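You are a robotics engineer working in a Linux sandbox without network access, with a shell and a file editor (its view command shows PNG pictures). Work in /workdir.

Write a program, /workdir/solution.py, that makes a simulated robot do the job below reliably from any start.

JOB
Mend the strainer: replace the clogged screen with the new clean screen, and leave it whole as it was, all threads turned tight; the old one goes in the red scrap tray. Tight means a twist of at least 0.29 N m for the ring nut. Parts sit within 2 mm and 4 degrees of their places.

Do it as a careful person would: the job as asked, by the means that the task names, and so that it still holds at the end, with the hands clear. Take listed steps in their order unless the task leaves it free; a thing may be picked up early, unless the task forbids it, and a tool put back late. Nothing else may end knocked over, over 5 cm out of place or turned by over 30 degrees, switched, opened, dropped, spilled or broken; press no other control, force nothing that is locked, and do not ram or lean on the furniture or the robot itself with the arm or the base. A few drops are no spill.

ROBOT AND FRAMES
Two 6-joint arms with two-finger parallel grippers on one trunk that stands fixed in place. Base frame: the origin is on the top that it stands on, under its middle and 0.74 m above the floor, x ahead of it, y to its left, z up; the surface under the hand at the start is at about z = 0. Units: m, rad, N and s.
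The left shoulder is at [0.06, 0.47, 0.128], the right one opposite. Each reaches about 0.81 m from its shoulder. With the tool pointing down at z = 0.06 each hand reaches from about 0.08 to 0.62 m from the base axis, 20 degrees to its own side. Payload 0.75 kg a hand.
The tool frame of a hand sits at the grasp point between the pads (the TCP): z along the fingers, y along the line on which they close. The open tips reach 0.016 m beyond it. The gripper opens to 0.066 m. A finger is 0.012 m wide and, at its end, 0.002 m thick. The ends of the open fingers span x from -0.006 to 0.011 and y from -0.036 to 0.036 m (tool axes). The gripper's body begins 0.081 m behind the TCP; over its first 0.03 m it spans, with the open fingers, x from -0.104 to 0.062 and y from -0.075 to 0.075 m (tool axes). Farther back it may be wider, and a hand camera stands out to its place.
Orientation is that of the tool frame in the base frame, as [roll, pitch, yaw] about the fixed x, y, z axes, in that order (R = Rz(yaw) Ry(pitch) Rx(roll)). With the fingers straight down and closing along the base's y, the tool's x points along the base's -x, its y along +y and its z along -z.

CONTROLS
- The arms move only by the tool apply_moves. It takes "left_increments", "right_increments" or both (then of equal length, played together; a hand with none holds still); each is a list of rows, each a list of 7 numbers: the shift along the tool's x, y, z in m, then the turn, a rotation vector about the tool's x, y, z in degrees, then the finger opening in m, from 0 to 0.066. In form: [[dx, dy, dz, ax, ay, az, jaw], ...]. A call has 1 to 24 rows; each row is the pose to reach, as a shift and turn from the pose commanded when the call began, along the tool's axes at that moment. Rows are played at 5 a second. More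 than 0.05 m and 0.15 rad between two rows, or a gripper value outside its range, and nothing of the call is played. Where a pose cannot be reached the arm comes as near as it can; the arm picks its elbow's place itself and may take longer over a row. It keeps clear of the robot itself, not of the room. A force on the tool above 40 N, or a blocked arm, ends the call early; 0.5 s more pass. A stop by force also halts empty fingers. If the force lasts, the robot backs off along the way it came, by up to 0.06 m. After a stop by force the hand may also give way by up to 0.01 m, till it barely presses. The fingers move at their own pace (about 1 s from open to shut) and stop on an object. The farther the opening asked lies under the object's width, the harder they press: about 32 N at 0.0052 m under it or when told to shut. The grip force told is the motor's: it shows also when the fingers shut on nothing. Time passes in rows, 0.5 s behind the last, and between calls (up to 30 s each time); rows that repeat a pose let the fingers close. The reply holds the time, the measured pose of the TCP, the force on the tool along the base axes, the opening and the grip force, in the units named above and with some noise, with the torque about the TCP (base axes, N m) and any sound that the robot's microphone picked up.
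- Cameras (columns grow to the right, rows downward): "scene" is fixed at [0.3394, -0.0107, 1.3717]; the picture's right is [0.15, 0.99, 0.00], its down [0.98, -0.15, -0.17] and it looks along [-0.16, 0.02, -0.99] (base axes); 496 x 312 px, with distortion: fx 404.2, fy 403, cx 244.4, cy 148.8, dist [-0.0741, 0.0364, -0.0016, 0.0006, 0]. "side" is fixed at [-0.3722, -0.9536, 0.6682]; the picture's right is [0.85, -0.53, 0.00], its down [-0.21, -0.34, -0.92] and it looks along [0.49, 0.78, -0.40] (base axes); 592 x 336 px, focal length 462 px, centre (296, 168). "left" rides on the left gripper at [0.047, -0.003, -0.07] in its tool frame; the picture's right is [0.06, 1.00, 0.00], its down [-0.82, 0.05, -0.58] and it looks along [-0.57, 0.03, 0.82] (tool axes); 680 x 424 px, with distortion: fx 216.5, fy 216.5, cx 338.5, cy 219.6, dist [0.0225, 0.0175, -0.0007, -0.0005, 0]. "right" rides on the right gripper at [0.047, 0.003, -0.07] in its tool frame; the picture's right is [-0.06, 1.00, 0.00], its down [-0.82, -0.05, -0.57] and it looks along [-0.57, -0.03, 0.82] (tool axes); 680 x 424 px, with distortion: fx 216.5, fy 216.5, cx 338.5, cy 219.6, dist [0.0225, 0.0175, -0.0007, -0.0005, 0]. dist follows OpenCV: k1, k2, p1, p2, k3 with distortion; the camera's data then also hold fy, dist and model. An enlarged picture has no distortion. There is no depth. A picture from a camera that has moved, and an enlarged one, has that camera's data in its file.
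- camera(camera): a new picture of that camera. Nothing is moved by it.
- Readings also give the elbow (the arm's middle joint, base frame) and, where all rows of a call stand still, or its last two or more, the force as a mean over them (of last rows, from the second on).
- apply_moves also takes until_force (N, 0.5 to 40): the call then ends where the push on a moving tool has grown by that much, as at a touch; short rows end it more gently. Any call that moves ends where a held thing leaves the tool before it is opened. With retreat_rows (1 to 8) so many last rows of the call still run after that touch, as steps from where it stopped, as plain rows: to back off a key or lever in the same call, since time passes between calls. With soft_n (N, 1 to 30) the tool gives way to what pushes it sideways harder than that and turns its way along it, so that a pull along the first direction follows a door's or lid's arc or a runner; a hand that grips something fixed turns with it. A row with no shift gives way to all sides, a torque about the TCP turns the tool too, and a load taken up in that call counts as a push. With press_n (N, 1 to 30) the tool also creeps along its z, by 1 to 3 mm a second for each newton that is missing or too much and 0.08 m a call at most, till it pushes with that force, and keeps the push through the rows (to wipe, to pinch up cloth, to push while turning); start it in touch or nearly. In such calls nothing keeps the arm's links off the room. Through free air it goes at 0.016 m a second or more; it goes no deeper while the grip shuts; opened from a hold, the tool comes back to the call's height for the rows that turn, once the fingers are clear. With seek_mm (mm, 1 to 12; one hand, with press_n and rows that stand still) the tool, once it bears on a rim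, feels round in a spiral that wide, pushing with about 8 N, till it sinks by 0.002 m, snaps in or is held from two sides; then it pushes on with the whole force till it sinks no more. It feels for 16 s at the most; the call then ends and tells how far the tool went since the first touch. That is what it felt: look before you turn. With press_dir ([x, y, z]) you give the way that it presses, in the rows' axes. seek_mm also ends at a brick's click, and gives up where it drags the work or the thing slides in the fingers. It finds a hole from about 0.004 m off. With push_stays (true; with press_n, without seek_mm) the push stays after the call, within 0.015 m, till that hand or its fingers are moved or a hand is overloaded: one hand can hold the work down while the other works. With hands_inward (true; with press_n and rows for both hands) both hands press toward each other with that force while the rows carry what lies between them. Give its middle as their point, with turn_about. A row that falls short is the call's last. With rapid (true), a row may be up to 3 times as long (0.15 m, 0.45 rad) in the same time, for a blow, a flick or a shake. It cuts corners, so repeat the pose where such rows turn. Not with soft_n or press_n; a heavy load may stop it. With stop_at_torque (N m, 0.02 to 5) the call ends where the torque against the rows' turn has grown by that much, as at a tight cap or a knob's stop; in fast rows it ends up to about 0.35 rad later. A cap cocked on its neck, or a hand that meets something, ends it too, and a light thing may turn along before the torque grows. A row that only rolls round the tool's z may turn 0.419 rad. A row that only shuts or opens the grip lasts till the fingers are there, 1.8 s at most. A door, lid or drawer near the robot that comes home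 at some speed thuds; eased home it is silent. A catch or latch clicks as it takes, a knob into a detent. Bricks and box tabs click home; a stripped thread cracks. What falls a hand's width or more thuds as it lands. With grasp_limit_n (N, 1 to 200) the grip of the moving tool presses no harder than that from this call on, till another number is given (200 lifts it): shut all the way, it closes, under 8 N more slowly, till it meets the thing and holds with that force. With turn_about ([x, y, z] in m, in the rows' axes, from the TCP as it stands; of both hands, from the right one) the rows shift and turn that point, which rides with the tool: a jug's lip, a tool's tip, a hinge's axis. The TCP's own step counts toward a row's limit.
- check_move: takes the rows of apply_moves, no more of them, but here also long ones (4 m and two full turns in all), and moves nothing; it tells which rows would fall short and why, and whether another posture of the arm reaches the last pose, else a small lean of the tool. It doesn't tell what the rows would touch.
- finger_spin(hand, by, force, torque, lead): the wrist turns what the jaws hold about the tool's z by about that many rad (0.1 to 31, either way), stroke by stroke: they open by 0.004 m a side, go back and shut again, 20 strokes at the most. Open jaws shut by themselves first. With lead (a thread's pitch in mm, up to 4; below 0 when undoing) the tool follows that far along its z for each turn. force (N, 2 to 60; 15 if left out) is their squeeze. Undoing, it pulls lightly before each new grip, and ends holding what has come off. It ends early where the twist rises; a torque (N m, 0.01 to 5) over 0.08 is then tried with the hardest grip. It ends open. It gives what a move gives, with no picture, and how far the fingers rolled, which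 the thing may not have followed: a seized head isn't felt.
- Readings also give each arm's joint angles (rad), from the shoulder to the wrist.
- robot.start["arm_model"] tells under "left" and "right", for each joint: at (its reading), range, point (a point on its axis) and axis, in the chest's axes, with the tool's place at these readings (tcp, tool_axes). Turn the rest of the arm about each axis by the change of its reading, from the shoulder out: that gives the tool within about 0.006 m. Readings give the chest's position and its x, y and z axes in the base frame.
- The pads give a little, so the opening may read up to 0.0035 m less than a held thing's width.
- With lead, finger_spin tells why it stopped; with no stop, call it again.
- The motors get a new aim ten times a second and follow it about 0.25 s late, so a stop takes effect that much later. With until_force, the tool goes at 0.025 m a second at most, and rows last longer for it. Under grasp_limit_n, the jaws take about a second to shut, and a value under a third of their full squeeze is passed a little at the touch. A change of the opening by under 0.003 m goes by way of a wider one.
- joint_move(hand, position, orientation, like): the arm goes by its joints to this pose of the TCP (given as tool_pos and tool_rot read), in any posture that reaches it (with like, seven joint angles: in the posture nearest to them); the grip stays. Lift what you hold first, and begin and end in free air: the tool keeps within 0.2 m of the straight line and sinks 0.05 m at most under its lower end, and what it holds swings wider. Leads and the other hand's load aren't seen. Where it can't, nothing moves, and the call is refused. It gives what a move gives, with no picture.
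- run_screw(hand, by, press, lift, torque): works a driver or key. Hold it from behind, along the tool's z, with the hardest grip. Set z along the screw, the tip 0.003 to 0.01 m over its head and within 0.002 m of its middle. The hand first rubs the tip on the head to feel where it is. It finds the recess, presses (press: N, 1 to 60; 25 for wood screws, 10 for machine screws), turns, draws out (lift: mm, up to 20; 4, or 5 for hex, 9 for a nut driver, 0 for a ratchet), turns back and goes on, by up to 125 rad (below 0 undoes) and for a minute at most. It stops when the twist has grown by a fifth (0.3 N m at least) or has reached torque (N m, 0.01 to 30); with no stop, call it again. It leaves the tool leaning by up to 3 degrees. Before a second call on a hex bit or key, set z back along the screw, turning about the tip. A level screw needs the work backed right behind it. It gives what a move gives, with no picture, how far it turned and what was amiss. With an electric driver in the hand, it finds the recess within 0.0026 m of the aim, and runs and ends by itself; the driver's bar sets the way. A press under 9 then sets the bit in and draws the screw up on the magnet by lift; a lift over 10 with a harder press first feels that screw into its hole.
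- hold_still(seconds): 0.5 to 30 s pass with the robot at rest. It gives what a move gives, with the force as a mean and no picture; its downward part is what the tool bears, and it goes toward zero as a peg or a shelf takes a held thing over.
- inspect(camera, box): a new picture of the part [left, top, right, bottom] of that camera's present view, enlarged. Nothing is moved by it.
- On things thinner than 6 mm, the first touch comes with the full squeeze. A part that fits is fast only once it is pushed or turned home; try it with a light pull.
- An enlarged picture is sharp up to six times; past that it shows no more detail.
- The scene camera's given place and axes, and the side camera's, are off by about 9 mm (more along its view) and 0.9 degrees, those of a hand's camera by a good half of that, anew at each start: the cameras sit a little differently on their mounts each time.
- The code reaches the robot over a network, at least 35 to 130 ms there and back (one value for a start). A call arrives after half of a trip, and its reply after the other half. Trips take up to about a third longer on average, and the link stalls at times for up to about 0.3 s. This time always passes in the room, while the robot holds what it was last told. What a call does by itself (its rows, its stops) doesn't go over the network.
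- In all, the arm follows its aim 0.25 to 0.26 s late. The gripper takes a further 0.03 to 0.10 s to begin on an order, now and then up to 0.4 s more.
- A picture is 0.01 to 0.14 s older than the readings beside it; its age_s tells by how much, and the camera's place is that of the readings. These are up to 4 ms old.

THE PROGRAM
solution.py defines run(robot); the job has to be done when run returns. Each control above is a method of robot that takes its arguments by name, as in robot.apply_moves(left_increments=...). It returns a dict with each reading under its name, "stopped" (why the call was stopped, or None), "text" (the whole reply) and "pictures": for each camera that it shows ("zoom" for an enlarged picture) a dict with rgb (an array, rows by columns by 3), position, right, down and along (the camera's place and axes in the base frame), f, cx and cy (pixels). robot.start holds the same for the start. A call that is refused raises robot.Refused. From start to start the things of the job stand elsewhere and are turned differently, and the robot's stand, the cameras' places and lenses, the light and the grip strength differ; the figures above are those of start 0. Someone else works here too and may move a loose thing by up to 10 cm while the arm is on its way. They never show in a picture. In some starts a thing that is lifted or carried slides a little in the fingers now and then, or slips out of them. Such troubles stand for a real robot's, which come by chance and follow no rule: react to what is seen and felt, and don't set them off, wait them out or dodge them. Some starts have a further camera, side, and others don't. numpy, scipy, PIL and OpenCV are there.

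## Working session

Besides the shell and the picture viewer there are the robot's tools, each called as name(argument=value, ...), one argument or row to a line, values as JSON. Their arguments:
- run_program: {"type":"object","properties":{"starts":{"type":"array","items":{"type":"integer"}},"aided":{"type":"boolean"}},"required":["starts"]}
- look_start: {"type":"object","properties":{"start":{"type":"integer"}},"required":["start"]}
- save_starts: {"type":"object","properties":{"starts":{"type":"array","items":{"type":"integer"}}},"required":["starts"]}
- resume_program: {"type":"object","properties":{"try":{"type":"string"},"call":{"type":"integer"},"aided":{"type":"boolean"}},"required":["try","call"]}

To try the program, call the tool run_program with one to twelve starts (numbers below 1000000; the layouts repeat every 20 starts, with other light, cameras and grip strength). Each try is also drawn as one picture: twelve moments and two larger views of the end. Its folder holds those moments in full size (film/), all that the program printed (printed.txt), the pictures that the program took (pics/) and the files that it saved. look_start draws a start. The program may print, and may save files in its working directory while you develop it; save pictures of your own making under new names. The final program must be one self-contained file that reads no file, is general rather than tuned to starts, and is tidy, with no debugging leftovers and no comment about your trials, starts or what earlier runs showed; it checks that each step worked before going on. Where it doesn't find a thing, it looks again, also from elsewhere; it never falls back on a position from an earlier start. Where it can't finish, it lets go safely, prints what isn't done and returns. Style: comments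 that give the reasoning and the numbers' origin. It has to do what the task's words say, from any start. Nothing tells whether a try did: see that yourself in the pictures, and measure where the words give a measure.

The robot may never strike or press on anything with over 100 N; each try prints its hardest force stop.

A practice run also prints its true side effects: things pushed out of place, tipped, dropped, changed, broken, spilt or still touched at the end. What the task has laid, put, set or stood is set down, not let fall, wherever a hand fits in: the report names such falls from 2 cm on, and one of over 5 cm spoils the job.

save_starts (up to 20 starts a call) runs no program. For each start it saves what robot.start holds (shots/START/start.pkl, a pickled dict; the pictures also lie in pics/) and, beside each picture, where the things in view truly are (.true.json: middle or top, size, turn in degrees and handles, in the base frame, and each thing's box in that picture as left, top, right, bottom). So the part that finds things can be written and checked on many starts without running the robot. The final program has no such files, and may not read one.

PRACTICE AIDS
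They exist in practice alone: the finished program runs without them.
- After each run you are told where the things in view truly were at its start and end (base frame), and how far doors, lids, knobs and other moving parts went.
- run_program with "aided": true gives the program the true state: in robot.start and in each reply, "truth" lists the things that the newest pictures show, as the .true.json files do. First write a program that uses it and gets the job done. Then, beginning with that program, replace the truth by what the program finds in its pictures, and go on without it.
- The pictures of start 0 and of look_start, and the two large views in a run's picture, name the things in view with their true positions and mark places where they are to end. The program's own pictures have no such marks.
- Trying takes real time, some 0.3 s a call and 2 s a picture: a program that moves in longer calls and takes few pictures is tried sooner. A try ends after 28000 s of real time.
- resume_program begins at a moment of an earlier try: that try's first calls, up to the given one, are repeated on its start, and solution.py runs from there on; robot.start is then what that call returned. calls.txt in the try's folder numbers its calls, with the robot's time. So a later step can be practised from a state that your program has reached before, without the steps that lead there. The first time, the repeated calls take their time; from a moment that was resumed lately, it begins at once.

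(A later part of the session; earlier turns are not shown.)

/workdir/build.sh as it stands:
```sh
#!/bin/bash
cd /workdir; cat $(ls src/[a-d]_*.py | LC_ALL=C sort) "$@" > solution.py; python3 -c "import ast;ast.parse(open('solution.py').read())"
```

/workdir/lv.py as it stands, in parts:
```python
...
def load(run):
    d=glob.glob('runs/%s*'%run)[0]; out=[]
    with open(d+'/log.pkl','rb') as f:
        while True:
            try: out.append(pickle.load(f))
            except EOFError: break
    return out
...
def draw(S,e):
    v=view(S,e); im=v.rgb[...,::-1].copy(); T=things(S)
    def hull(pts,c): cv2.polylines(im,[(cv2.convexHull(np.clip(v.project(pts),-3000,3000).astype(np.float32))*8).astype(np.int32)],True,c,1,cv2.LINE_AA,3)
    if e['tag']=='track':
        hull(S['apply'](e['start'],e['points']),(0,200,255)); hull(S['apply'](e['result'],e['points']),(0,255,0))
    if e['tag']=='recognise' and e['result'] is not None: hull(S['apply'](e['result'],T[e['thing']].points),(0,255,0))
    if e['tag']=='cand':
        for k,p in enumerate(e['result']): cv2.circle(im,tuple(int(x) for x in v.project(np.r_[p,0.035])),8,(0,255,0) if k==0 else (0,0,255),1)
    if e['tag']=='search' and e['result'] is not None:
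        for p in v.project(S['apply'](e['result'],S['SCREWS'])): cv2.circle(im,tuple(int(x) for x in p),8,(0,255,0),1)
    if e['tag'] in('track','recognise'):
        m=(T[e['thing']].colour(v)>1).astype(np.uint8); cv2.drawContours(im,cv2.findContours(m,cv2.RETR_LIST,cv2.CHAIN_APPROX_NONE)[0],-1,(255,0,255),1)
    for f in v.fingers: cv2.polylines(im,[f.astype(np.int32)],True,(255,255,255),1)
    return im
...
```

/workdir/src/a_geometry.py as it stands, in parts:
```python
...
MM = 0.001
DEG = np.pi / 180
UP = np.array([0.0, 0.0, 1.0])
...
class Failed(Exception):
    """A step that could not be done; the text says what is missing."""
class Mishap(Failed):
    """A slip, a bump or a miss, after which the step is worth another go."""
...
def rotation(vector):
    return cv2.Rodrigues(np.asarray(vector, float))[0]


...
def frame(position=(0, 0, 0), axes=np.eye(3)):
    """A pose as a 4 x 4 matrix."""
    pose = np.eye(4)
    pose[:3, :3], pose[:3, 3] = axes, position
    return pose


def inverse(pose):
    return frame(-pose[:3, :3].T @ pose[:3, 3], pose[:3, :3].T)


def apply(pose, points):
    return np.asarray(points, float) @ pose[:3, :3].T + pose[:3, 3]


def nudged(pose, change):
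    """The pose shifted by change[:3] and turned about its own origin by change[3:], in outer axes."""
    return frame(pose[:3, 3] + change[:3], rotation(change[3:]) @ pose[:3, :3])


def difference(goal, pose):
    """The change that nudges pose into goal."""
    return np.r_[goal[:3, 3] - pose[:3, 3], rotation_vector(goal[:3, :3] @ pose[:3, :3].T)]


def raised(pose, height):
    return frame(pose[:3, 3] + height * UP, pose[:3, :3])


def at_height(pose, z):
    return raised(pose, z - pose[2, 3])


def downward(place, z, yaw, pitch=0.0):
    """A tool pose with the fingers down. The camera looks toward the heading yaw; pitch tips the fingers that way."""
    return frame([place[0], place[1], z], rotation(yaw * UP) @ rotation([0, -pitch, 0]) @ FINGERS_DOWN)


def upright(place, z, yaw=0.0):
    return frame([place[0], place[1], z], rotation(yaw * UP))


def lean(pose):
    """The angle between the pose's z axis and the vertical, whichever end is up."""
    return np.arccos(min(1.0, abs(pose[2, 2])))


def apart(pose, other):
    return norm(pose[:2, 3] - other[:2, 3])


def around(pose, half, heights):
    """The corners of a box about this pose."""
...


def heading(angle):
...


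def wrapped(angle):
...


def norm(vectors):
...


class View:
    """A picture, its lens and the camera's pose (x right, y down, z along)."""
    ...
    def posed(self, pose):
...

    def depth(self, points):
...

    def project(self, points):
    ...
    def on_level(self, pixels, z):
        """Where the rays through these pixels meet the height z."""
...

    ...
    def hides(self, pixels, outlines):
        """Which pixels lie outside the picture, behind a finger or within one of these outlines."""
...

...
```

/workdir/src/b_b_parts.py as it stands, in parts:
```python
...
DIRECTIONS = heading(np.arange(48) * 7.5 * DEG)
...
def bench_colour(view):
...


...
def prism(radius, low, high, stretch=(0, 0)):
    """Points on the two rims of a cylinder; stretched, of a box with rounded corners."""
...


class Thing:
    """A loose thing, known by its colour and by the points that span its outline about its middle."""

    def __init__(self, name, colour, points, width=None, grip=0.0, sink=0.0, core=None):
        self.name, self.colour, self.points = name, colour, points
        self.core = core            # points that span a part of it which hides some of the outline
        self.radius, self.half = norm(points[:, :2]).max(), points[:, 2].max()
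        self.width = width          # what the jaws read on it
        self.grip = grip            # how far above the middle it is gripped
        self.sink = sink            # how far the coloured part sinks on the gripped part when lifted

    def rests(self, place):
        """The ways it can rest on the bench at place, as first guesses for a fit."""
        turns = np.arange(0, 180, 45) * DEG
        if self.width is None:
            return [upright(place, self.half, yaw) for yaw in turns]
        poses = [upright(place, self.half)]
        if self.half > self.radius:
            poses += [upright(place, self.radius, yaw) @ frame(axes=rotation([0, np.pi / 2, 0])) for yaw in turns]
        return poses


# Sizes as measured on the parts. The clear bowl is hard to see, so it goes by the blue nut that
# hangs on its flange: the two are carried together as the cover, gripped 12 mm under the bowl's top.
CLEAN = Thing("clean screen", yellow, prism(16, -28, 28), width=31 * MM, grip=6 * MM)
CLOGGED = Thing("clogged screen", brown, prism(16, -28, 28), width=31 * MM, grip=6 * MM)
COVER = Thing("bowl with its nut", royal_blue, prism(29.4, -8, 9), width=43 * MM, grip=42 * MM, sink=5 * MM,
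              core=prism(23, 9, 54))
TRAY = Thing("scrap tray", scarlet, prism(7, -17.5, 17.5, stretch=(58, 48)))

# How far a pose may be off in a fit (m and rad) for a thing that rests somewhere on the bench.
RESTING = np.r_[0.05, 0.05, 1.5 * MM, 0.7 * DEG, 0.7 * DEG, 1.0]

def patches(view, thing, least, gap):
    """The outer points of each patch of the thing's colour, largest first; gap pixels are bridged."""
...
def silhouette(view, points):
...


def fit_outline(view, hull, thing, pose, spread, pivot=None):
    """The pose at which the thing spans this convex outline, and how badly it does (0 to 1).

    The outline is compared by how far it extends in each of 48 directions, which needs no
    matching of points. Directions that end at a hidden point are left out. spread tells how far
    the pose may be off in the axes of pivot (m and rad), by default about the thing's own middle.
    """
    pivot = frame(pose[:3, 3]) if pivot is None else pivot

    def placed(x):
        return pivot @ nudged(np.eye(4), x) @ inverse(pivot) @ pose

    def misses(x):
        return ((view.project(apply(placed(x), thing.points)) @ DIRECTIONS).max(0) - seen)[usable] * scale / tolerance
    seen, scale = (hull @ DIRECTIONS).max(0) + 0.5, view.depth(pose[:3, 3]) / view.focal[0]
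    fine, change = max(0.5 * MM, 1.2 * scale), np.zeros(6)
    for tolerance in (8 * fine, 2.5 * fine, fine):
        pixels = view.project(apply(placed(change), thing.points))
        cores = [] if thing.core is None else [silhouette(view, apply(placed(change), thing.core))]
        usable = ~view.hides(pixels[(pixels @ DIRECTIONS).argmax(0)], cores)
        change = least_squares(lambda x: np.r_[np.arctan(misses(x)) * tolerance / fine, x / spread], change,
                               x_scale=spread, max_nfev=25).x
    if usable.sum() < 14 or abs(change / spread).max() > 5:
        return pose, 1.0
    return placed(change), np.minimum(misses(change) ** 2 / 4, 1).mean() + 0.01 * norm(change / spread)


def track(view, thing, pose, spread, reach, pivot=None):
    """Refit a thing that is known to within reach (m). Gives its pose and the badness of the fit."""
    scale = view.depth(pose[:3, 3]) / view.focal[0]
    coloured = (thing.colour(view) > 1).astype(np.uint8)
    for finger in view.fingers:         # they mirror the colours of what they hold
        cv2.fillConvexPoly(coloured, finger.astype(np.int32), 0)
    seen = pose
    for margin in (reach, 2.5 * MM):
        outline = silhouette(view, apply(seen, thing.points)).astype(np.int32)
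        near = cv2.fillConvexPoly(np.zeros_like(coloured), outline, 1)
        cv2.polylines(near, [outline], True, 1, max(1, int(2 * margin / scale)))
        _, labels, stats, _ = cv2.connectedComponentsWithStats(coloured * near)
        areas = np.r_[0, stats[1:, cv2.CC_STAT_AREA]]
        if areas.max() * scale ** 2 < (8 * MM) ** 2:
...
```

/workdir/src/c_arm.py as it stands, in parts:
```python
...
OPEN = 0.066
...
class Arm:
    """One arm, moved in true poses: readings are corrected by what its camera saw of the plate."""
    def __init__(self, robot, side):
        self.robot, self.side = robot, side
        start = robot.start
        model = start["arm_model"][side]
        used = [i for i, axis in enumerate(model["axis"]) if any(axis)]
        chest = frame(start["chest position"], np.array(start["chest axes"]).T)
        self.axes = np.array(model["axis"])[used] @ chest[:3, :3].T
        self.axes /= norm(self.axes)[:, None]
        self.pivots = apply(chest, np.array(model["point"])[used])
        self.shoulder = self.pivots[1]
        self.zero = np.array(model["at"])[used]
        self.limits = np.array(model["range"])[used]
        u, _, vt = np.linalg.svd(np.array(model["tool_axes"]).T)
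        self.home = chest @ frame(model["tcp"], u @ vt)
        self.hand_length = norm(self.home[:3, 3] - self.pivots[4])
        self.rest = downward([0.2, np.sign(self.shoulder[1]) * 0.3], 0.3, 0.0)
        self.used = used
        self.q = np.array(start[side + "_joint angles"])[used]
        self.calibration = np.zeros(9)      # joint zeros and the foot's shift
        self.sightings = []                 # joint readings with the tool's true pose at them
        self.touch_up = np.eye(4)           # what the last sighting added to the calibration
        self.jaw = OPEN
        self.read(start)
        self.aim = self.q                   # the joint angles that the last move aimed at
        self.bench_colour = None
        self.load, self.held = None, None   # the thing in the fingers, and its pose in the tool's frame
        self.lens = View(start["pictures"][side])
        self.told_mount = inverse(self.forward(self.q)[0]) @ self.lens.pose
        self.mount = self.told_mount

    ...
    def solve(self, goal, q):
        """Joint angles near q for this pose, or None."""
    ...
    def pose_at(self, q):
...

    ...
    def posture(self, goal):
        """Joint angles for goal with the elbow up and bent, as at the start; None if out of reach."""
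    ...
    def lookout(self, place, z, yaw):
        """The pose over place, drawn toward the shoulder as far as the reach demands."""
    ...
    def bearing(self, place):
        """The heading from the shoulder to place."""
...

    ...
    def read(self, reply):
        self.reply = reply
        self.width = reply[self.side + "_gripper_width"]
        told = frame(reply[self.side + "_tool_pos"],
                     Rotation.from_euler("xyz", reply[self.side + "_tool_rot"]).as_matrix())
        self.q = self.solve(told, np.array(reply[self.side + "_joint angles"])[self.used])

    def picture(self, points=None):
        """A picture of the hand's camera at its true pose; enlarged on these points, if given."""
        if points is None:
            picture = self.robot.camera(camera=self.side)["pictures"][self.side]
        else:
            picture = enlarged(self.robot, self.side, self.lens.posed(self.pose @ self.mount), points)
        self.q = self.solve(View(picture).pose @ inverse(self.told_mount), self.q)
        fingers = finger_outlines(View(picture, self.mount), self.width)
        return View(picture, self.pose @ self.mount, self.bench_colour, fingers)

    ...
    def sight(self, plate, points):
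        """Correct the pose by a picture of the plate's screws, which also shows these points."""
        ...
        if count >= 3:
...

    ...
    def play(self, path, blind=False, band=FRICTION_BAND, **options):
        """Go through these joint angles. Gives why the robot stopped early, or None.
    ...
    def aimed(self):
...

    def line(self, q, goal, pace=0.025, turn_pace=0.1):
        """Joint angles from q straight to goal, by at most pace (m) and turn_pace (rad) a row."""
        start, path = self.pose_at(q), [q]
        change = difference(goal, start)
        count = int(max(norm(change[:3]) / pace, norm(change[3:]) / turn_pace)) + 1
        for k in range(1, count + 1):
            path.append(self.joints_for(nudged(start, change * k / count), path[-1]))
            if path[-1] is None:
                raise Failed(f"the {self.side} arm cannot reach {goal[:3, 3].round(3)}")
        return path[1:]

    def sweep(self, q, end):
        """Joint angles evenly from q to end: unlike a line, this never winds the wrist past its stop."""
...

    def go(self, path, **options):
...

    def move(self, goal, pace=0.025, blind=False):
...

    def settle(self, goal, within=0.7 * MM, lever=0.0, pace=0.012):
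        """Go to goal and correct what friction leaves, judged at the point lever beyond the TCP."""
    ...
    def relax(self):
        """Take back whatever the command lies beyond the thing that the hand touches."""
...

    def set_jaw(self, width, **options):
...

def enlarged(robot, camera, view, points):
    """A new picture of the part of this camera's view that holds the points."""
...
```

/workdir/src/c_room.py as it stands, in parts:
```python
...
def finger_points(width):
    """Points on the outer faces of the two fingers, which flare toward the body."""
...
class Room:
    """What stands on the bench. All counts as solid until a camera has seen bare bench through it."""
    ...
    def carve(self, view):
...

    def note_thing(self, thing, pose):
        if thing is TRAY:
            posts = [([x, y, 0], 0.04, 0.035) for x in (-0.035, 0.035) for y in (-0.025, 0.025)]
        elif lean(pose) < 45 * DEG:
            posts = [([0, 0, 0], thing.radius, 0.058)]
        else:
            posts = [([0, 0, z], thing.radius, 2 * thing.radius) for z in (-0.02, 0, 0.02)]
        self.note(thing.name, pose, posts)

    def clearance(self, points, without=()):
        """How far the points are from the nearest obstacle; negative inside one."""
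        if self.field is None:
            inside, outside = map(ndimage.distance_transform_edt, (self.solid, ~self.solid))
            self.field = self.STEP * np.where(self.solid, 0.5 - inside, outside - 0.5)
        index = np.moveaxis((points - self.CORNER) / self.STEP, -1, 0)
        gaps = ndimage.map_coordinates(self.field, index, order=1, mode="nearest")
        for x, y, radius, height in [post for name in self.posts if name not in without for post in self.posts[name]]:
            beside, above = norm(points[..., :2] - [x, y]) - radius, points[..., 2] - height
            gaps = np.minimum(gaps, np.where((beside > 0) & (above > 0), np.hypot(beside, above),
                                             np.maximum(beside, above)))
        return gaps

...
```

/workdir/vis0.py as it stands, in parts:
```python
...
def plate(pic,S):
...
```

```bash
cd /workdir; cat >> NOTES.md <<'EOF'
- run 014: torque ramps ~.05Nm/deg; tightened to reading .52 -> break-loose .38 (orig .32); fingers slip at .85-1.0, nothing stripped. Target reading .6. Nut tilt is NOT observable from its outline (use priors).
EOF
python3 - <<'EOF'
p='src/b_b_parts.py'; s=open(p).read()
a=s.index("class Thing:"); b=s.index("# Sizes as measured")
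s=s[:a]+'''class Thing:
    """A loose thing, known by its colour and by the points that span its outline about its middle."""

    def __init__(self, name, colour, points, width=None, grip=0.0, core=None):
        self.name, self.colour, self.points = name, colour, points
        self.radius, self.half = norm(points[:, :2]).max(), points[:, 2].max()
        self.width = width          # what the jaws read on it
        self.grip = grip            # how far above the middle it is gripped
        self.core = core            # points that span a part of it which hides some of the outline
        self.top = self.half if core is None else core[:, 2].max()

    def rests(self, place, floor=0.0):
        """The ways it can rest at place, leaving aside its turn about the vertical."""
        poses = [upright(place, floor + self.half)]
        if self.half > self.radius:
            poses += [tipped(upright(place, floor + self.radius), angle * DEG) for angle in (-90, 90)]
        return poses


'''+s[b:]
s=s.replace("width=43 * MM, grip=42 * MM, sink=5 * MM,\n              core=prism(23, 9, 54))","width=43 * MM, grip=40 * MM,\n              core=prism(23, 9, 54))")
s=s.replace("gripped 12 mm under","gripped 14 mm under")
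s=s.replace('''# How far a pose may be off in a fit (m and rad) for a thing that rests somewhere on the bench.
RESTING = np.r_[0.05, 0.05, 1.5 * MM, 0.7 * DEG, 0.7 * DEG, 1.0]''','''# How far a pose may be off in a fit (m and rad): for a thing that rests somewhere on the bench, one
# that leans on something, one that was just seen, and one in the fingers (tool axes), where it can
# slide down and pivot about the closing axis.
RESTING = np.r_[0.05, 0.05, 2 * MM, 0.7 * DEG, 0.7 * DEG, 1.0]
LEANING = np.r_[0.05, 0.05, 0.02, 0.4, 0.4, 0.4]
STAYING = np.r_[8 * MM, 8 * MM, 2.5 * MM, 1 * DEG, 1 * DEG, 0.2]
IN_HAND = np.r_[1.5 * MM, 1 * MM, 5 * MM, 1.5 * DEG, 10 * DEG, 1 * DEG]''')
a=s.index("def fit_outline"); 
s=s[:a]+'''def fit_outline(view, hull, thing, pose, spread, pivot=None):
    """The pose at which the thing spans this convex outline, and how badly it does (0 to 1).

    The outline is compared by how far it extends in each of 48 directions, which needs no
    matching of points. Directions that end at a hidden point are left out. spread tells how far
    the pose may be off in the axes of pivot (m and rad), by default about the thing's own middle.
    """
    pivot = frame(pose[:3, 3]) if pivot is None else pivot
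    local = inverse(pivot) @ pose

    def placed(x):
        return pivot @ frame(x[:3], rotation(x[3:])) @ local

    def misses(x):
        return ((view.project(apply(placed(x), thing.points)) @ DIRECTIONS).max(0) - seen)[usable] * scale / tolerance
    seen, scale = (hull @ DIRECTIONS).max(0) + 0.5, view.depth(pose[:3, 3]) / view.focal[0]
    fine, change = max(0.5 * MM, 1.2 * scale), np.zeros(6)
    for tolerance in (16 * fine, 4 * fine, fine):
        pixels = view.project(apply(placed(change), thing.points))
        cores = [] if thing.core is None else [silhouette(view, apply(placed(change), thing.core))]
        usable = ~view.hides(pixels[(pixels @ DIRECTIONS).argmax(0)], cores)
        # Neighbouring directions share their errors, so each counts half.
        change = least_squares(lambda x: np.r_[np.arctan(misses(x)) * tolerance / fine / 2, x / spread], change,
                               x_scale=spread, max_nfev=25).x
    if usable.sum() < 14 or abs(change / spread).max() > 6:
        return pose, 1.0
    return placed(change), np.minimum(misses(change) ** 2 / 4, 1).mean() + 0.01 * norm(change / spread)


def track(view, thing, pose, spread, reach, pivot=None):
    """The pose of a thing that is within reach (m) of the given one, or None if it does not show there."""
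    scale = view.depth(pose[:3, 3]) / view.focal[0]
    coloured = (thing.colour(view) > 1).astype(np.uint8)
    for finger in view.fingers:         # they mirror the colours of what they hold
        cv2.fillConvexPoly(coloured, finger.astype(np.int32), 0)
    seen = pose
    for margin in (reach, 2.5 * MM):
        outline = silhouette(view, apply(seen, thing.points)).astype(np.int32)
        near = cv2.fillConvexPoly(np.zeros_like(coloured), outline, 1)
        cv2.polylines(near, [outline], True, 1, int(np.clip(2 * margin / scale, 1, 1000)))
        _, labels, stats, _ = cv2.connectedComponentsWithStats(coloured * near)
        areas = np.r_[0, stats[1:, cv2.CC_STAT_AREA]]
        if areas.max() * scale ** 2 < (8 * MM) ** 2:
            return None
        hull = cv2.convexHull(np.argwhere((areas > 0.04 * areas.max())[labels])[:, ::-1].astype(np.float32))[:, 0]
        seen, badness = fit_outline(view, hull, thing, pose, spread, pivot)
    return seen if badness < 0.45 else None


def recognise(view, thing, near, floor=0.0, leaning=False):
    """The pose of the thing if this picture shows it near that place, else None.

    It rests at the height floor, or with leaning lies at any slant about there.
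    """
    fits, spread = [], LEANING if leaning else RESTING
    for hull in patches(view, thing, 1.0, 7)[:5]:
        middle, reach = cv2.minEnclosingCircle(hull)
        place = view.on_level(middle, floor + thing.half)
        if 0.6 < reach * view.depth(place) / view.focal[0] / thing.radius < 3.2 and norm(place[:2] - near) < 0.06:
            poses = thing.rests(place, floor)[:2]
            if leaning:
                poses = [tipped(poses[0], angle * DEG) for angle in (0, -30, 30, -65, 65)]
            fits += [fit_outline(view, hull, thing, spun(pose, yaw * DEG), spread)
                     for pose in poses for yaw in ((0, 45, 90, 135) if lean(pose) or thing is TRAY else (0,))]
    return track(view, thing, min(fits, key=lambda fit: fit[1])[0], spread, 5 * MM) if fits else None
'''
open(p,'w').write(s)

p='src/a_geometry.py'; s=open(p).read()
s=s.replace('''def lean(pose):''','''def tipped(pose, angle):
    """The pose turned about its own y axis."""
    return pose @ frame(axes=rotation([0, angle, 0]))


def spun(pose, angle):
    """The pose turned on the spot about the vertical."""
    return nudged(pose, np.r_[0, 0, 0, angle * UP])


def lean(pose):''')
open(p,'w').write(s)

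p='src/c_room.py'; s=open(p).read()
a=s.index("    def note_thing"); b=s.index("    def clearance")
s=s[:a]+'''    def note_thing(self, thing, pose):
        if thing is TRAY:
            posts = [([x, y, 0], 0.04, 0.035) for x in (-0.035, 0.035) for y in (-0.025, 0.025)]
        elif lean(pose) < 20 * DEG:
            posts = [([0, 0, 0], thing.radius, pose[2, 3] + thing.top)]
        else:
            posts = [([0, 0, z], thing.radius, apply(pose, [0, 0, z])[2] + thing.radius)
                     for z in np.linspace(-thing.half, thing.top, 3)]
        self.note(thing.name, pose, posts)

'''+s[b:]
open(p,'w').write(s)

p='src/c_arm.py'; s=open(p).read()
s=s.replace('''        self.load, self.held = None, None   # the thing in the fingers, and its pose in the tool's frame
''','''        self.load = None                    # the thing in the fingers
        self.gripped = self.held = None     # its pose in the tool's frame when taken, and when last seen
''')
s=s.replace('''raise Failed(f"the {self.side} arm cannot reach''','''raise Mishap(f"the {self.side} arm cannot reach''')
s=s.replace('''        self.q = self.solve(told, np.array(reply[self.side + "_joint angles"])[self.used])
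''','''        self.q = np.array(reply[self.side + "_joint angles"])[self.used]
        self.refine_joints(told)

    def refine_joints(self, told):
        """The tool's pose is told more finely than the joint angles, which come in whole milliradians."""
        q = self.solve(told, self.q)
        if q is not None:
            self.q = q
''')
s=s.replace('''        self.q = self.solve(View(picture).pose @ inverse(self.told_mount), self.q)
''','''        self.refine_joints(View(picture).pose @ inverse(self.told_mount))
''')
s=s.replace("def line(self, q, goal, pace=0.025, turn_pace=0.1):","def line(self, q, goal, pace=0.025, turn_pace=0.125):")
open(p,'w').write(s)
EOF
rm src/d_job.py
cat > src/d_a_place.py <<'EOF'


# ---------------------------------------------------------------- the workplace

STRAINER = "strainer"
# Heights of the parts' middles over the bench, as measured on the strainer. The loose nut rests on
# the top of its thread.
SCREEN_SEATED, NUT_TIGHT, NUT_LOOSE = 66 * MM, 46 * MM, 55 * MM


class Workplace:
    """The two arms and what they know of the bench: finding things and getting about."""

    def __init__(self, robot):
        self.robot = robot
        self.arms = [Arm(robot, side) for side in ("left", "right")]
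        self.room = Room()
        self.scene = View(robot.start["pictures"]["scene"])
        self.scene.bench_colour = bench_colour(self.scene)
        self.scene_shift = np.eye(4)    # what brings the scene camera into line with the hands' cameras
        self.plate = None
        self.turner = None              # the arm nearer the strainer, which works the nut
        self.places = {}                # where each loose thing was last seen

    def on_head(self, z):
        return raised(self.plate, z)

    def at_strainer(self, pose):
        return apart(pose, self.plate) < 0.015

    def by_strainer(self, place):
        """Whether a thing there may lie on the plate (80 x 136 mm) or lean on it or on the hose barbs."""
        return np.all(abs(apply(inverse(self.plate), [*place[:2], 0])[:2]) < [0.06, 0.11])

    def remember(self, thing, pose):
        self.places[thing] = pose
        self.room.note_thing(thing, pose)

    def forget(self, thing):
        self.places.pop(thing, None)
        self.room.posts.pop(thing.name, None)

    def nearest_arm(self, place):
        return min((arm for arm in self.arms if arm.load is None), key=lambda arm: norm(arm.shoulder[:2] - place))

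    # -- the first look round

    def survey(self):
        """Find the strainer, calibrate both arms on its screws and map the bench."""
        shots = []
        for arm in self.arms:
            shots.append((arm, arm.q, arm.lens.picture))
            arm.move(arm.rest)      # back toward the shoulder, away from whatever stands ahead
            view = arm.picture()
            arm.bench_colour = bench_colour(view)
            shots.append((arm, arm.q, view.picture))
            self.calibrate_mount(arm)
        from_scene = self.sight_from(self.scene_picture, COVER, NUT_TIGHT - COVER.half)
        self.find_strainer(from_scene)
        for arm in sorted(self.arms, key=lambda arm: arm is not self.turner):
            shots += self.calibrate(arm)
            arm.go(arm.sweep(arm.q, arm.posture(arm.lookout(self.plate[:2, 3], 0.25, 0.0))))
            arm.go(arm.sweep(arm.q, arm.posture(arm.rest)))
        if from_scene is not None and apart(from_scene, self.plate) < 0.06:
            self.scene_shift = frame([*(self.plate - from_scene)[:2, 3], 0])
        for arm, q, picture in shots:
            self.room.carve(View(picture, arm.pose_at(q) @ arm.mount, arm.bench_colour))
        self.room.note(STRAINER, self.plate,
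                       [([0, 0, 0], 0.03, 0.047)] + [([0, y, 0], 0.04, 0.036) for y in (-0.045, 0, 0.045)])
        self.remember(COVER, self.on_head(NUT_TIGHT))
        self.remember(CLOGGED, self.on_head(SCREEN_SEATED))
        self.locate(TRAY)
        self.locate(CLEAN)

    @staticmethod
    def calibrate_mount(arm):
        """The fingers show only against a light background, so turn the hand until they have one."""
        for yaw in (0, -50, 50, -100, 100):
            if yaw:
                arm.move(spun(arm.rest, np.sign(arm.shoulder[1]) * yaw * DEG))
            if arm.calibrate_mount():
                return
        raise Failed(f"the {arm.side} camera does not show its fingers clearly")

    def find_strainer(self, nut):
        """Find the blue nut, unless its pose is given, and confirm it by the plate's screws."""
        cameras = self.cameras()
        while self.plate is None:
            if nut is not None:
                place = nut[:2, 3]
                arm = self.nearest_arm(place)
                for back, yaw in ((0.02, 0), (0.05, 40), (0.0, -40)):
                    arm.go(arm.sweep(arm.q, arm.posture(arm.lookout(place - [back, 0], 0.29, yaw * DEG))))
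                    seen = search_plate(arm.picture(around(upright(place, 0), (0.09, 0.09), (0, 0.04))), place)
                    if seen is not None:
                        self.plate, self.turner = upright(seen[:2, 3], 0, np.arctan2(seen[1, 0], seen[0, 0])), arm
                        return
            picture = next(cameras, None)
            if picture is None:
                raise Failed("the strainer is nowhere to be seen")
            nut = self.sight_from(picture, COVER, NUT_TIGHT - COVER.half)

    def calibrate(self, arm):
        """Fit the arm to sightings of the plate in several postures. Gives whole pictures taken there."""
        shots, side = [], np.sign(arm.shoulder[1])
        # Shift from the plate (m), height (m) and the camera's heading from the arm's own (degrees).
        for x, y, z, yaw in ((-0.02, 0, 0.25, 70), (-0.03, 0.07, 0.21, 10), (-0.01, -0.03, 0.2, -70),
                             (0, 0.01, 0.16, 0), (-0.02, 0.03, 0.17, 90), (0, 0, 0.17, -90), (0, 0.04, 0.18, 40)):
            if len(arm.sightings) == 4:
                break
            place = self.plate[:2, 3]
            pose = arm.lookout(place + [x, side * y], z, arm.bearing(place) + side * yaw * DEG)
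            arm.go(arm.sweep(arm.q, arm.posture(pose)))
            shots.append((arm, arm.q, arm.picture().picture))
            half = 0.072 if arm.sightings else 0.095
            seen = search_plate(arm.picture(around(self.plate, (half - 0.025, half), (0, 0.04))), place)
            if seen is not None:
                if seen[:3, 0] @ self.plate[:3, 0] < 0:     # the plate looks the same turned about
                    seen = seen @ upright([0, 0], 0, np.pi)
                arm.sightings.append((arm.q, inverse(seen) @ arm.pose))
                self.plate = arm.calibrate(self.plate, plate_is_known=arm is not self.turner)
        if len(arm.sightings) < 2:
            raise Failed(f"the {arm.side} camera does not show the strainer's screws")
        return shots

    # -- finding things

    def scene_picture(self, points=None):
        if points is None:
            picture = self.robot.camera(camera="scene")["pictures"]["scene"]
        else:
            picture = enlarged(self.robot, "scene", self.scene.posed(self.scene_shift @ self.scene.pose), points)
        return View(picture, self.scene_shift @ View(picture).pose, self.scene.bench_colour)

    def cameras(self, moving=True):
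        """Ways to take a picture: as things stand, with the hands out of the way, then from new places."""
        pictures = [self.scene_picture] + [arm.picture for arm in self.arms]
        yield from pictures
        if not moving:
            return
        free = [arm for arm in self.arms if arm.load is None]
        for arm in free:
            self.withdraw(arm)
        yield from pictures
        for x, y, yaw in ((0.16, 0.1, 0), (0.1, 0.1, -120), (0.3, 0.2, -30), (0.25, 0.35, 40), (0.0, 0.22, -120)):
            for arm in free:
                side = np.sign(arm.shoulder[1])
                self.travel(arm, arm.lookout(np.array([x, side * y]), 0.3, side * yaw * DEG))
                yield arm.picture
                self.withdraw(arm)
            yield self.scene_picture

    def sight_from(self, picture, thing, floor=0.0, closely=False):
        """The thing's pose if this camera shows it. With closely, a hand goes to look where it is by the strainer."""
        for place in candidates(picture(), thing)[:4]:
            if closely and self.by_strainer(place):
                pose = self.look_closely(thing, place)
            else:
                half = thing.radius + 0.04
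                pose = recognise(picture(around(upright(place, 0), (half, half), (0, 0.06))), thing, place, floor)
            if pose is not None:
                return pose
        return None

    def look_closely(self, thing, place):
        """The pose of a thing that may have fallen onto the strainer, at any height and slant."""
        view = self.overlook(place).sight(self.plate, around(upright(place, 0), (0.06, 0.06), (0, 0.1)))
        pose = track(view, thing, self.on_head(NUT_LOOSE if thing is COVER else SCREEN_SEATED), STAYING, 8 * MM)
        if pose is None:
            pose = recognise(view, thing, place)
        return recognise(view, thing, place, 0.02, leaning=True) if pose is None else pose

    def locate(self, thing):
        """Where the thing was last seen; if that no longer holds, it is searched for."""
        cameras = self.cameras()
        while thing not in self.places:
            picture = next(cameras, None)
            if picture is None:
                raise Failed(f"the {thing.name} is nowhere to be seen")
            pose = self.sight_from(picture, thing, closely=thing is not TRAY)
            if pose is not None:
                self.remember(thing, pose)
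        return self.places[thing]

    def glance(self, thing):
        """Note it if a camera shows, as things stand, that someone has moved the thing."""
        for picture in self.cameras(moving=False):
            pose = self.sight_from(picture, thing)
            if pose is not None:
                if thing not in self.places or apart(pose, self.places[thing]) > 0.02:
                    self.remember(thing, pose)
                return

    def examine(self, arm, thing, pose):
        """The thing's pose from close by, given roughly where it is; None if it is not there."""
        half = max(thing.radius, thing.half) + (0.008 if self.at_strainer(pose) else 0.025)
        box = around(frame(pose[:3, 3]), (half, half), (-thing.half, thing.half + 0.005))
        view = arm.sight(self.plate, box) if self.by_strainer(pose[:3, 3]) else arm.picture(box)
        seen = track(view, thing, pose, STAYING, 12 * MM)
        return recognise(view, thing, pose[:2, 3]) if seen is None else seen

    # -- getting about

    def travel(self, arm, goal):
        """Go to goal by the lowest way that keeps clear, if need be by way of the resting place."""
        for other in self.arms:
            if other is not arm and other.load is None and goal is not arm.rest:
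                self.withdraw(other)
        slim = finger_points(arm.jaw if arm.load is None else arm.load.width)
        if arm.load is not None:
            slim = np.vstack([slim, apply(arm.held, arm.load.points[::10])])
        ways = []
        for z in (0.0, 0.1, 0.12, 0.15, 0.19, 0.24):
            over = arm.posture(at_height(goal, max(z, goal[2, 3])))
            for detour in ([], [arm.posture(at_height(arm.rest, max(z, 0.15)))]) if over is not None else ():
                try:
                    path = arm.line(arm.q, at_height(arm.pose, max(z, arm.pose[2, 3])))
                    for q in detour + [over]:
                        path += arm.sweep(path[-1], q)
                    path += arm.line(over, goal)
                except Mishap:
                    continue
                crowding = self.room.crowding([arm.pose_at(q) for q in path], slim, floor=0.0)
                ways.append((crowding.max() + z + 0.3 * len(detour), path))
            if ways and min(cost for cost, _ in ways) < z + 0.02:
                break
        if not ways:
            raise Mishap(f"the {arm.side} arm finds no way to {goal[:3, 3].round(3)}")
        arm.go(min(ways, key=lambda way: way[0])[1])

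    def withdraw(self, arm):
        if apart(arm.pose, arm.rest) > 0.03:
            self.travel(arm, arm.rest)

    def overlook(self, place):
        """Bring the nearer hand over place, clear of the whole strainer's height. Gives that arm."""
        arm = self.nearest_arm(place)
        poses = [arm.lookout(place, 0.15, arm.bearing(place) + yaw * DEG) for yaw in (0, -40, 40, -80, 80)]
        self.travel(arm, poses[self.room.crowding(poses, finger_points(OPEN)).argmin()])
        return arm
EOF
cat > src/d_b_carry.py <<'EOF'


# ---------------------------------------------------------------- picking and placing

HOVER = 0.06                    # over a grip: the fingertips clear the thing's top by 2 cm
SPINS = np.arange(0, 360, 15) * DEG
# The nut sinks onto the bowl's flange when the bowl is lifted: from the head, and from the bench.
SINK_ON_HEAD, SINK_ON_BENCH = NUT_LOOSE - NUT_TIGHT, 5 * MM


def grip_pose(thing, pose, yaw, pitch):
    """The tool's pose on the thing. On one that lies, the fingers close across it, nearest to yaw."""
    axis = pose[:3, 2] * np.copysign(1, pose[2, 2])
    point = pose[:3, 3] + thing.grip * axis[2] * axis
    if lean(pose) > 20 * DEG:
        yaw += wrapped(2 * (np.arctan2(axis[1], axis[0]) - yaw)) / 2
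        point[2] += 5 * MM      # the tipped fingers' corners reach 19 mm under the TCP, the screen only 16
    return downward(point, point[2], yaw, pitch)


def in_fingers(tool, pose):
    """A round thing's pose in the tool's frame: its z toward the hand, its y squared by the closing jaws."""
    held = inverse(tool) @ pose
    axis = held[:3, 2] * np.copysign(1, -held[2, 2])
    return tipped(frame(held[:3, 3] * [1, 0, 1]), np.arctan2(axis[0], axis[2]))


def holds(goals, held):
    """The tool poses that put a round thing, held like this, at one of the goals."""
    return [spun(goal, spin) @ inverse(held) for goal in goals for spin in SPINS]


class Carrier(Workplace):
    """Takes things up and sets them down, by sight."""

    def hung(self, thing, pose):
        """The pose that the thing's coloured part takes when the gripped part is lifted from there."""
        if thing is not COVER:
            return pose
        return raised(pose, -(SINK_ON_HEAD if self.at_strainer(pose) else SINK_ON_BENCH))

    def best_pose(self, arm, tools, thing, pose, hover=HOVER):
        """The cost and the best of these tool poses for work on the thing at pose, reached also from above."""
        tools = [tool for tool in tools if tool[2, 2] < -0.45]
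        without = [thing.name]
        if self.at_strainer(pose):
            without += [STRAINER] + [other.name for other, place in self.places.items() if self.at_strainer(place)]
        costs = self.room.crowding(tools, finger_points(OPEN), without) if tools else np.zeros(0)
        # The arm gives way most easily across its own plane, and a held part pivots most easily
        # along the tool's x: with the two together, the arm yields before the part does.
        costs += [0.15 * abs(tool[:2, 0] @ heading(arm.bearing(tool[:3, 3]))) + (lean(tool) / (35 * DEG)) ** 2
                  for tool in tools]
        for k in np.argsort(costs):
            if all(arm.posture(raised(tools[k], up)) is not None for up in (hover, 0)):
                return costs[k], tools[k]
        return np.inf, None

    def plan_grip(self, thing, pose, goals):
        """The arm, yaw and pitch to take the thing from pose such that it can also be brought to a goal."""
        best = (np.inf,)
        for pitch in np.array([0, 10, 20, 30, -30, 40, -40, 50, -50]) * DEG:
            if (pitch / (35 * DEG)) ** 2 > best[0]:
                break
            for arm in self.arms:
                grips = [grip_pose(thing, pose, yaw, pitch) for yaw in SPINS]
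                cost, grip = self.best_pose(arm, grips, thing, pose)
                if grip is not None:
                    cost += self.best_pose(arm, holds(goals, in_fingers(grip, pose)), thing, goals[0])[0]
                    cost += 0.1 * (arm is not self.turner)
                    if cost < best[0]:
                        best = (cost, arm, np.arctan2(-grip[0, 1], grip[1, 1]), pitch)
        if best[0] == np.inf:
            raise Failed(f"no arm can bring the {thing.name} where it belongs")
        return best[1:]

    def pick(self, thing, goals):
        """Close a hand on the thing, looking again at each stage of the approach. Gives that arm."""
        pose = self.locate(thing)
        arm, yaw, pitch = self.plan_grip(thing, self.hung(thing, pose), goals)
        self.travel(arm, raised(grip_pose(thing, self.hung(thing, pose), yaw, pitch), HOVER))
        for height, leeway in ((0.025, 0.025), (0.0, 0.008), (0.0, 0.008)):
            seen = self.examine(arm, thing, pose)
            if seen is None:
                self.forget(thing)
                raise Mishap(f"the {thing.name} is no longer where it was")
            self.remember(thing, seen)
            if apart(seen, pose) > leeway or abs(seen[:3, 2] @ pose[:3, 2]) < np.cos(20 * DEG):
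                raise Mishap(f"the {thing.name} has moved")
            pose = seen
            grip = grip_pose(thing, self.hung(thing, pose), yaw, pitch)
            if apart(grip, arm.pose) > 5 * MM:
                arm.move(at_height(grip, arm.pose[2, 3]))
            arm.settle(raised(grip, height), within=(1.5 if height else 0.8) * MM)
        arm.set_jaw(0.0)
        self.forget(thing)
        if abs(arm.width - thing.width) > 4 * MM:
            raise Mishap(f"the fingers did not close on the {thing.name}")
        arm.load = thing
        arm.gripped = arm.held = in_fingers(arm.pose, self.hung(thing, pose))
        return arm

    def lift(self, arm, height):
        arm.move(raised(arm.pose, height), pace=7 * MM)
        self.check_hold(arm)

    def check_hold(self, arm, sighting=False):
        """Measure how the load sits in the fingers; with sighting, also where the hand is over the plate."""
        thing = arm.load
        if abs(arm.width - thing.width) > 5 * MM:
            raise Mishap(f"the {thing.name} has slipped in the fingers")
        box = around(arm.pose @ arm.held, (thing.radius + 0.01,) * 2, (-thing.half - 0.012, thing.half + 0.006))
        view = arm.sight(self.plate, box) if sighting else arm.picture(box)
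        held = track(view.posed(arm.mount), thing, arm.gripped, IN_HAND, 15 * MM, pivot=np.eye(4))
        if held is None:
            raise Mishap(f"the {thing.name} has shifted too far in the fingers")
        arm.held = held

    def hover(self, arm, goals, height):
        """Bring the load to this height over a goal. Gives that goal, turned as suits the arm."""
        _, tool = self.best_pose(arm, holds(goals, arm.held), arm.load, goals[0], height)
        if tool is None:
            raise Mishap(f"the {arm.side} arm cannot put the {arm.load.name} down as it is held")
        self.travel(arm, raised(tool, height))
        return tool @ arm.held

    def align(self, arm, goal):
        """Bring the load, wherever it has slid to in the fingers, to goal: within 1 mm over the strainer."""
        precise = self.at_strainer(goal)
        within = (1 if precise else 3) * MM
        for _ in range(5):
            arm.settle(goal @ inverse(arm.held), 0.6 * within, lever=0.035)
            self.check_hold(arm, sighting=precise)
            miss = difference(goal, arm.pose @ arm.held)
            if norm(miss[:2]) < within and abs(miss[2]) < 3 * within and norm(miss[3:5]) < 2.5 * DEG:
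                return

    @staticmethod
    def lower(arm, goal):
        """Go down in 4 mm steps until the hand stays behind. Gives how far above goal the load came to rest.

        The soft arm then presses with a few newtons, too little for the force reading to tell.
        """
        tool = goal @ inverse(arm.held)
        arm.relax()
        for height in np.arange(-6 * MM, arm.pose[2, 3] - tool[2, 3] - 2 * MM, 4 * MM)[::-1]:
            arm.move(raised(tool, height), pace=2 * MM, blind=True)
            if arm.pose[2, 3] - arm.aimed[2, 3] > 3.5 * MM:
                break
        short = arm.pose[2, 3] - tool[2, 3]
        arm.relax()
        return short

    def let_go(self, arm):
        """Open by 8 mm a side, which stays clear of the tray's walls, and rise off the thing."""
        thing, pose = arm.load, arm.pose @ arm.held
        arm.load = None
        arm.set_jaw(thing.width + 16 * MM)
        self.remember(thing, pose @ inverse(pose) @ raised(pose, pose[2, 3] - self.hung(thing, pose)[2, 3]))
        arm.move(raised(arm.pose, HOVER), pace=8 * MM)
        arm.set_jaw(OPEN)

    def parking(self, arm, thing):
        """The poses in which the thing may rest on a bare spot near the strainer, on this arm's side."""
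        x, y = np.meshgrid(np.arange(-0.2, 0.21, 0.01), np.arange(-0.3, 0.31, 0.01))
        spots = self.plate[:3, 3] + np.stack([x, y, 0 * x + 0.01], -1).reshape(-1, 3)
        reach = norm(spots[:, :2] - arm.shoulder[:2])
        score = (np.minimum(self.room.clearance(spots), 0.09) - 0.1 * norm(spots - self.plate[:3, 3])
                 - 0.1 * abs(reach - 0.3) - (reach < 0.22) - (reach > 0.5))
        return [self.hung(thing, pose) for pose in thing.rests(spots[score.argmax()])]

    def recover(self):
        """Set down what a hand still holds, and get the hands off everything."""
        for arm in self.arms:
            arm.read(self.robot.hold_still(seconds=0.5))
            arm.relax()
            if arm.load is not None and arm.width < 8 * MM:
                arm.load = None
            if arm.load is None and arm.jaw < OPEN:
                arm.set_jaw(OPEN, grasp_limit_n=200)
            if arm.pose[2, 3] < 0.13:
                arm.move(at_height(arm.pose, 0.15 if arm.load is COVER else 0.13), pace=8 * MM)
            if arm.load is not None:
                thing = arm.load
                self.lower(arm, self.hover(arm, self.parking(arm, thing), 0.035))
                self.let_go(arm)
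                self.forget(thing)
EOF
sed -i 's/self.remember(thing, pose @ inverse(pose) @ raised/self.remember(thing, raised/' src/d_b_carry.py
cat > src/d_c_job.py <<'EOF'


# ---------------------------------------------------------------- the job

LEAD = 3 * MM                   # the thread's pitch
THREAD_TURNS = 3.4              # the nut comes free after 3 to 3.4 turns
STROKE = 150 * DEG
NUT_GRIP = 10 * MM              # over the nut's middle: the fingertips end 3 mm above its lower edge
# Torque readings (N m). They hold up to 0.15 of the wrist's own friction, so TIGHT leaves well over
# the 0.29 asked for; the fingers slip on the nut at about 0.9. A free nut runs at under 0.1.
TIGHT, ENOUGH, JAMMED = 0.6, 0.48, 0.35
TRAY_FLOOR = 4 * MM
MISHAPS = 15                    # how many are put right before the job is given up


class Job(Carrier):

    def __init__(self, robot):
        super().__init__(robot)
        self.turns_on = THREAD_TURNS    # how far the nut has to be undone to come free
        self.scrapped = self.seated = self.tight = False

    # -- the nut

    def stroke_range(self):
        """The headings between which the hand turns on the nut with most room around it."""
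        yaws = self.turner.bearing(self.plate[:3, 3]) + np.arange(-135, 136, 15) * DEG
        poses = [self.at_nut(NUT_TIGHT, yaw) for yaw in yaws]
        costs = self.room.crowding(poses, finger_points(OPEN), (STRAINER, COVER.name, CLEAN.name, CLOGGED.name))
        costs += 0.01 * abs(yaws - yaws.mean())
        low = yaws[np.convolve(costs, np.ones(round(STROKE / (15 * DEG)) + 1), "valid").argmin()]
        return low, low + STROKE

    def at_nut(self, z, yaw):
        return downward(self.plate[:2, 3], z + NUT_GRIP, yaw)

    def nut_height(self, z):
        """The height of the nut's middle, expected at z; the picture tells it to about 1.5 mm."""
        seen = self.examine(self.turner, COVER, self.on_head(z))
        if seen is None or apart(seen, self.plate) > 3 * MM or seen[2, 3] > NUT_LOOSE + 5 * MM:
            self.forget(COVER)
            raise Mishap("the ring nut does not sit squarely on the strainer")
        z = np.clip(seen[2, 3], NUT_TIGHT, NUT_LOOSE)
        self.remember(COVER, self.on_head(z))
        return z

    def reach_nut(self, yaw):
        """Come down over the bowl; the open fingers have only 3.5 mm to spare beside the nut. Gives its height."""
        arm, z = self.turner, np.clip(self.locate(COVER)[2, 3], NUT_TIGHT, NUT_LOOSE)
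        self.travel(arm, raised(self.at_nut(z, yaw), 0.08))
        for height in (0.08, 0.03):
            arm.settle(raised(self.at_nut(z, yaw), height), 1 * MM)
            z = self.nut_height(z)
        arm.settle(raised(self.at_nut(z, yaw), 0.03))
        arm.settle(self.at_nut(z, yaw), pace=6 * MM)
        return z

    def grip_nut(self, z, yaw):
        arm = self.turner
        arm.settle(self.at_nut(z, yaw), 1 * MM)
        arm.set_jaw(0.0)
        if abs(arm.width - 58 * MM) > 3 * MM:
            raise Mishap("the fingers did not close on the ring nut")

    def release_nut(self):
        self.turner.relax()
        self.turner.set_jaw(OPEN)

    def roll(self, angle, rise, pace=0.125, **options):
        """Turn the gripped nut about the vertical; above 0 undoes. Gives the angle turned and why it stopped."""
        arm = self.turner
        before = arm.pose
        stop = arm.play(arm.line(arm.aim, raised(spun(arm.aimed, angle), rise), turn_pace=pace), blind=True, **options)
        turned = difference(arm.pose, before)[5]
        self.turns_on -= turned / (2 * np.pi)
        return turned, stop

    def wind_up(self, limit):
        """Tighten a degree at a time, which adds about 0.05 N m, up to limit. Gives the most that was felt."""
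        arm, most = self.turner, 0.0
        for _ in range(20):
            self.roll(-1 * DEG, 0.0)
            arm.read(self.robot.hold_still(seconds=0.6))
            most = max(most, arm.reply[arm.side + "_wrist_torque"][2])
            if most >= limit:
                break
        return most

    def unscrew(self):
        low, _ = self.stroke_range()
        z = self.reach_nut(low)
        while self.turns_on > 0:
            self.grip_nut(z, low)
            rise = min(LEAD * STROKE / (2 * np.pi), NUT_LOOSE - z)
            _, stop = self.roll(STROKE, rise)
            self.release_nut()
            if stop:
                raise Mishap(f"undoing the ring nut was stopped: {stop}")
            z = self.nut_height(z + rise)
        self.turner.move(raised(self.turner.pose, 0.07), pace=0.012)

    # -- the steps

    def take_cover_off(self):
        if self.turns_on > 0:
            self.unscrew()
        self.glance(TRAY)
        if not self.scrapped:
            self.glance(CLEAN)
        goals = self.parking(self.turner, COVER)
        arm = self.pick(COVER, goals)
        # A light pull: of 8 mm commanded, a free bowl rises by 4 mm or more, one on the thread by under 1.5.
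        before = arm.pose
        arm.move(raised(arm.aimed, 8 * MM), pace=2 * MM, blind=True)
        if arm.pose[2, 3] - before[2, 3] < 2.5 * MM:
            arm.relax()
            self.let_go(arm)
            self.turns_on = 0.8
            raise Mishap("the ring nut is still on its thread")
        self.lift(arm, 0.065)
        goal = self.hover(arm, goals, 0.025)
        self.align(arm, raised(goal, 0.015))
        self.lower(arm, goal)
        self.let_go(arm)

    def scrap_clogged(self):
        arm = self.pick(CLOGGED, CLOGGED.rests(self.locate(TRAY)[:3, 3], TRAY_FLOOR))
        self.lift(arm, 0.035)
        for _ in range(5):
            tray = self.locate(TRAY)
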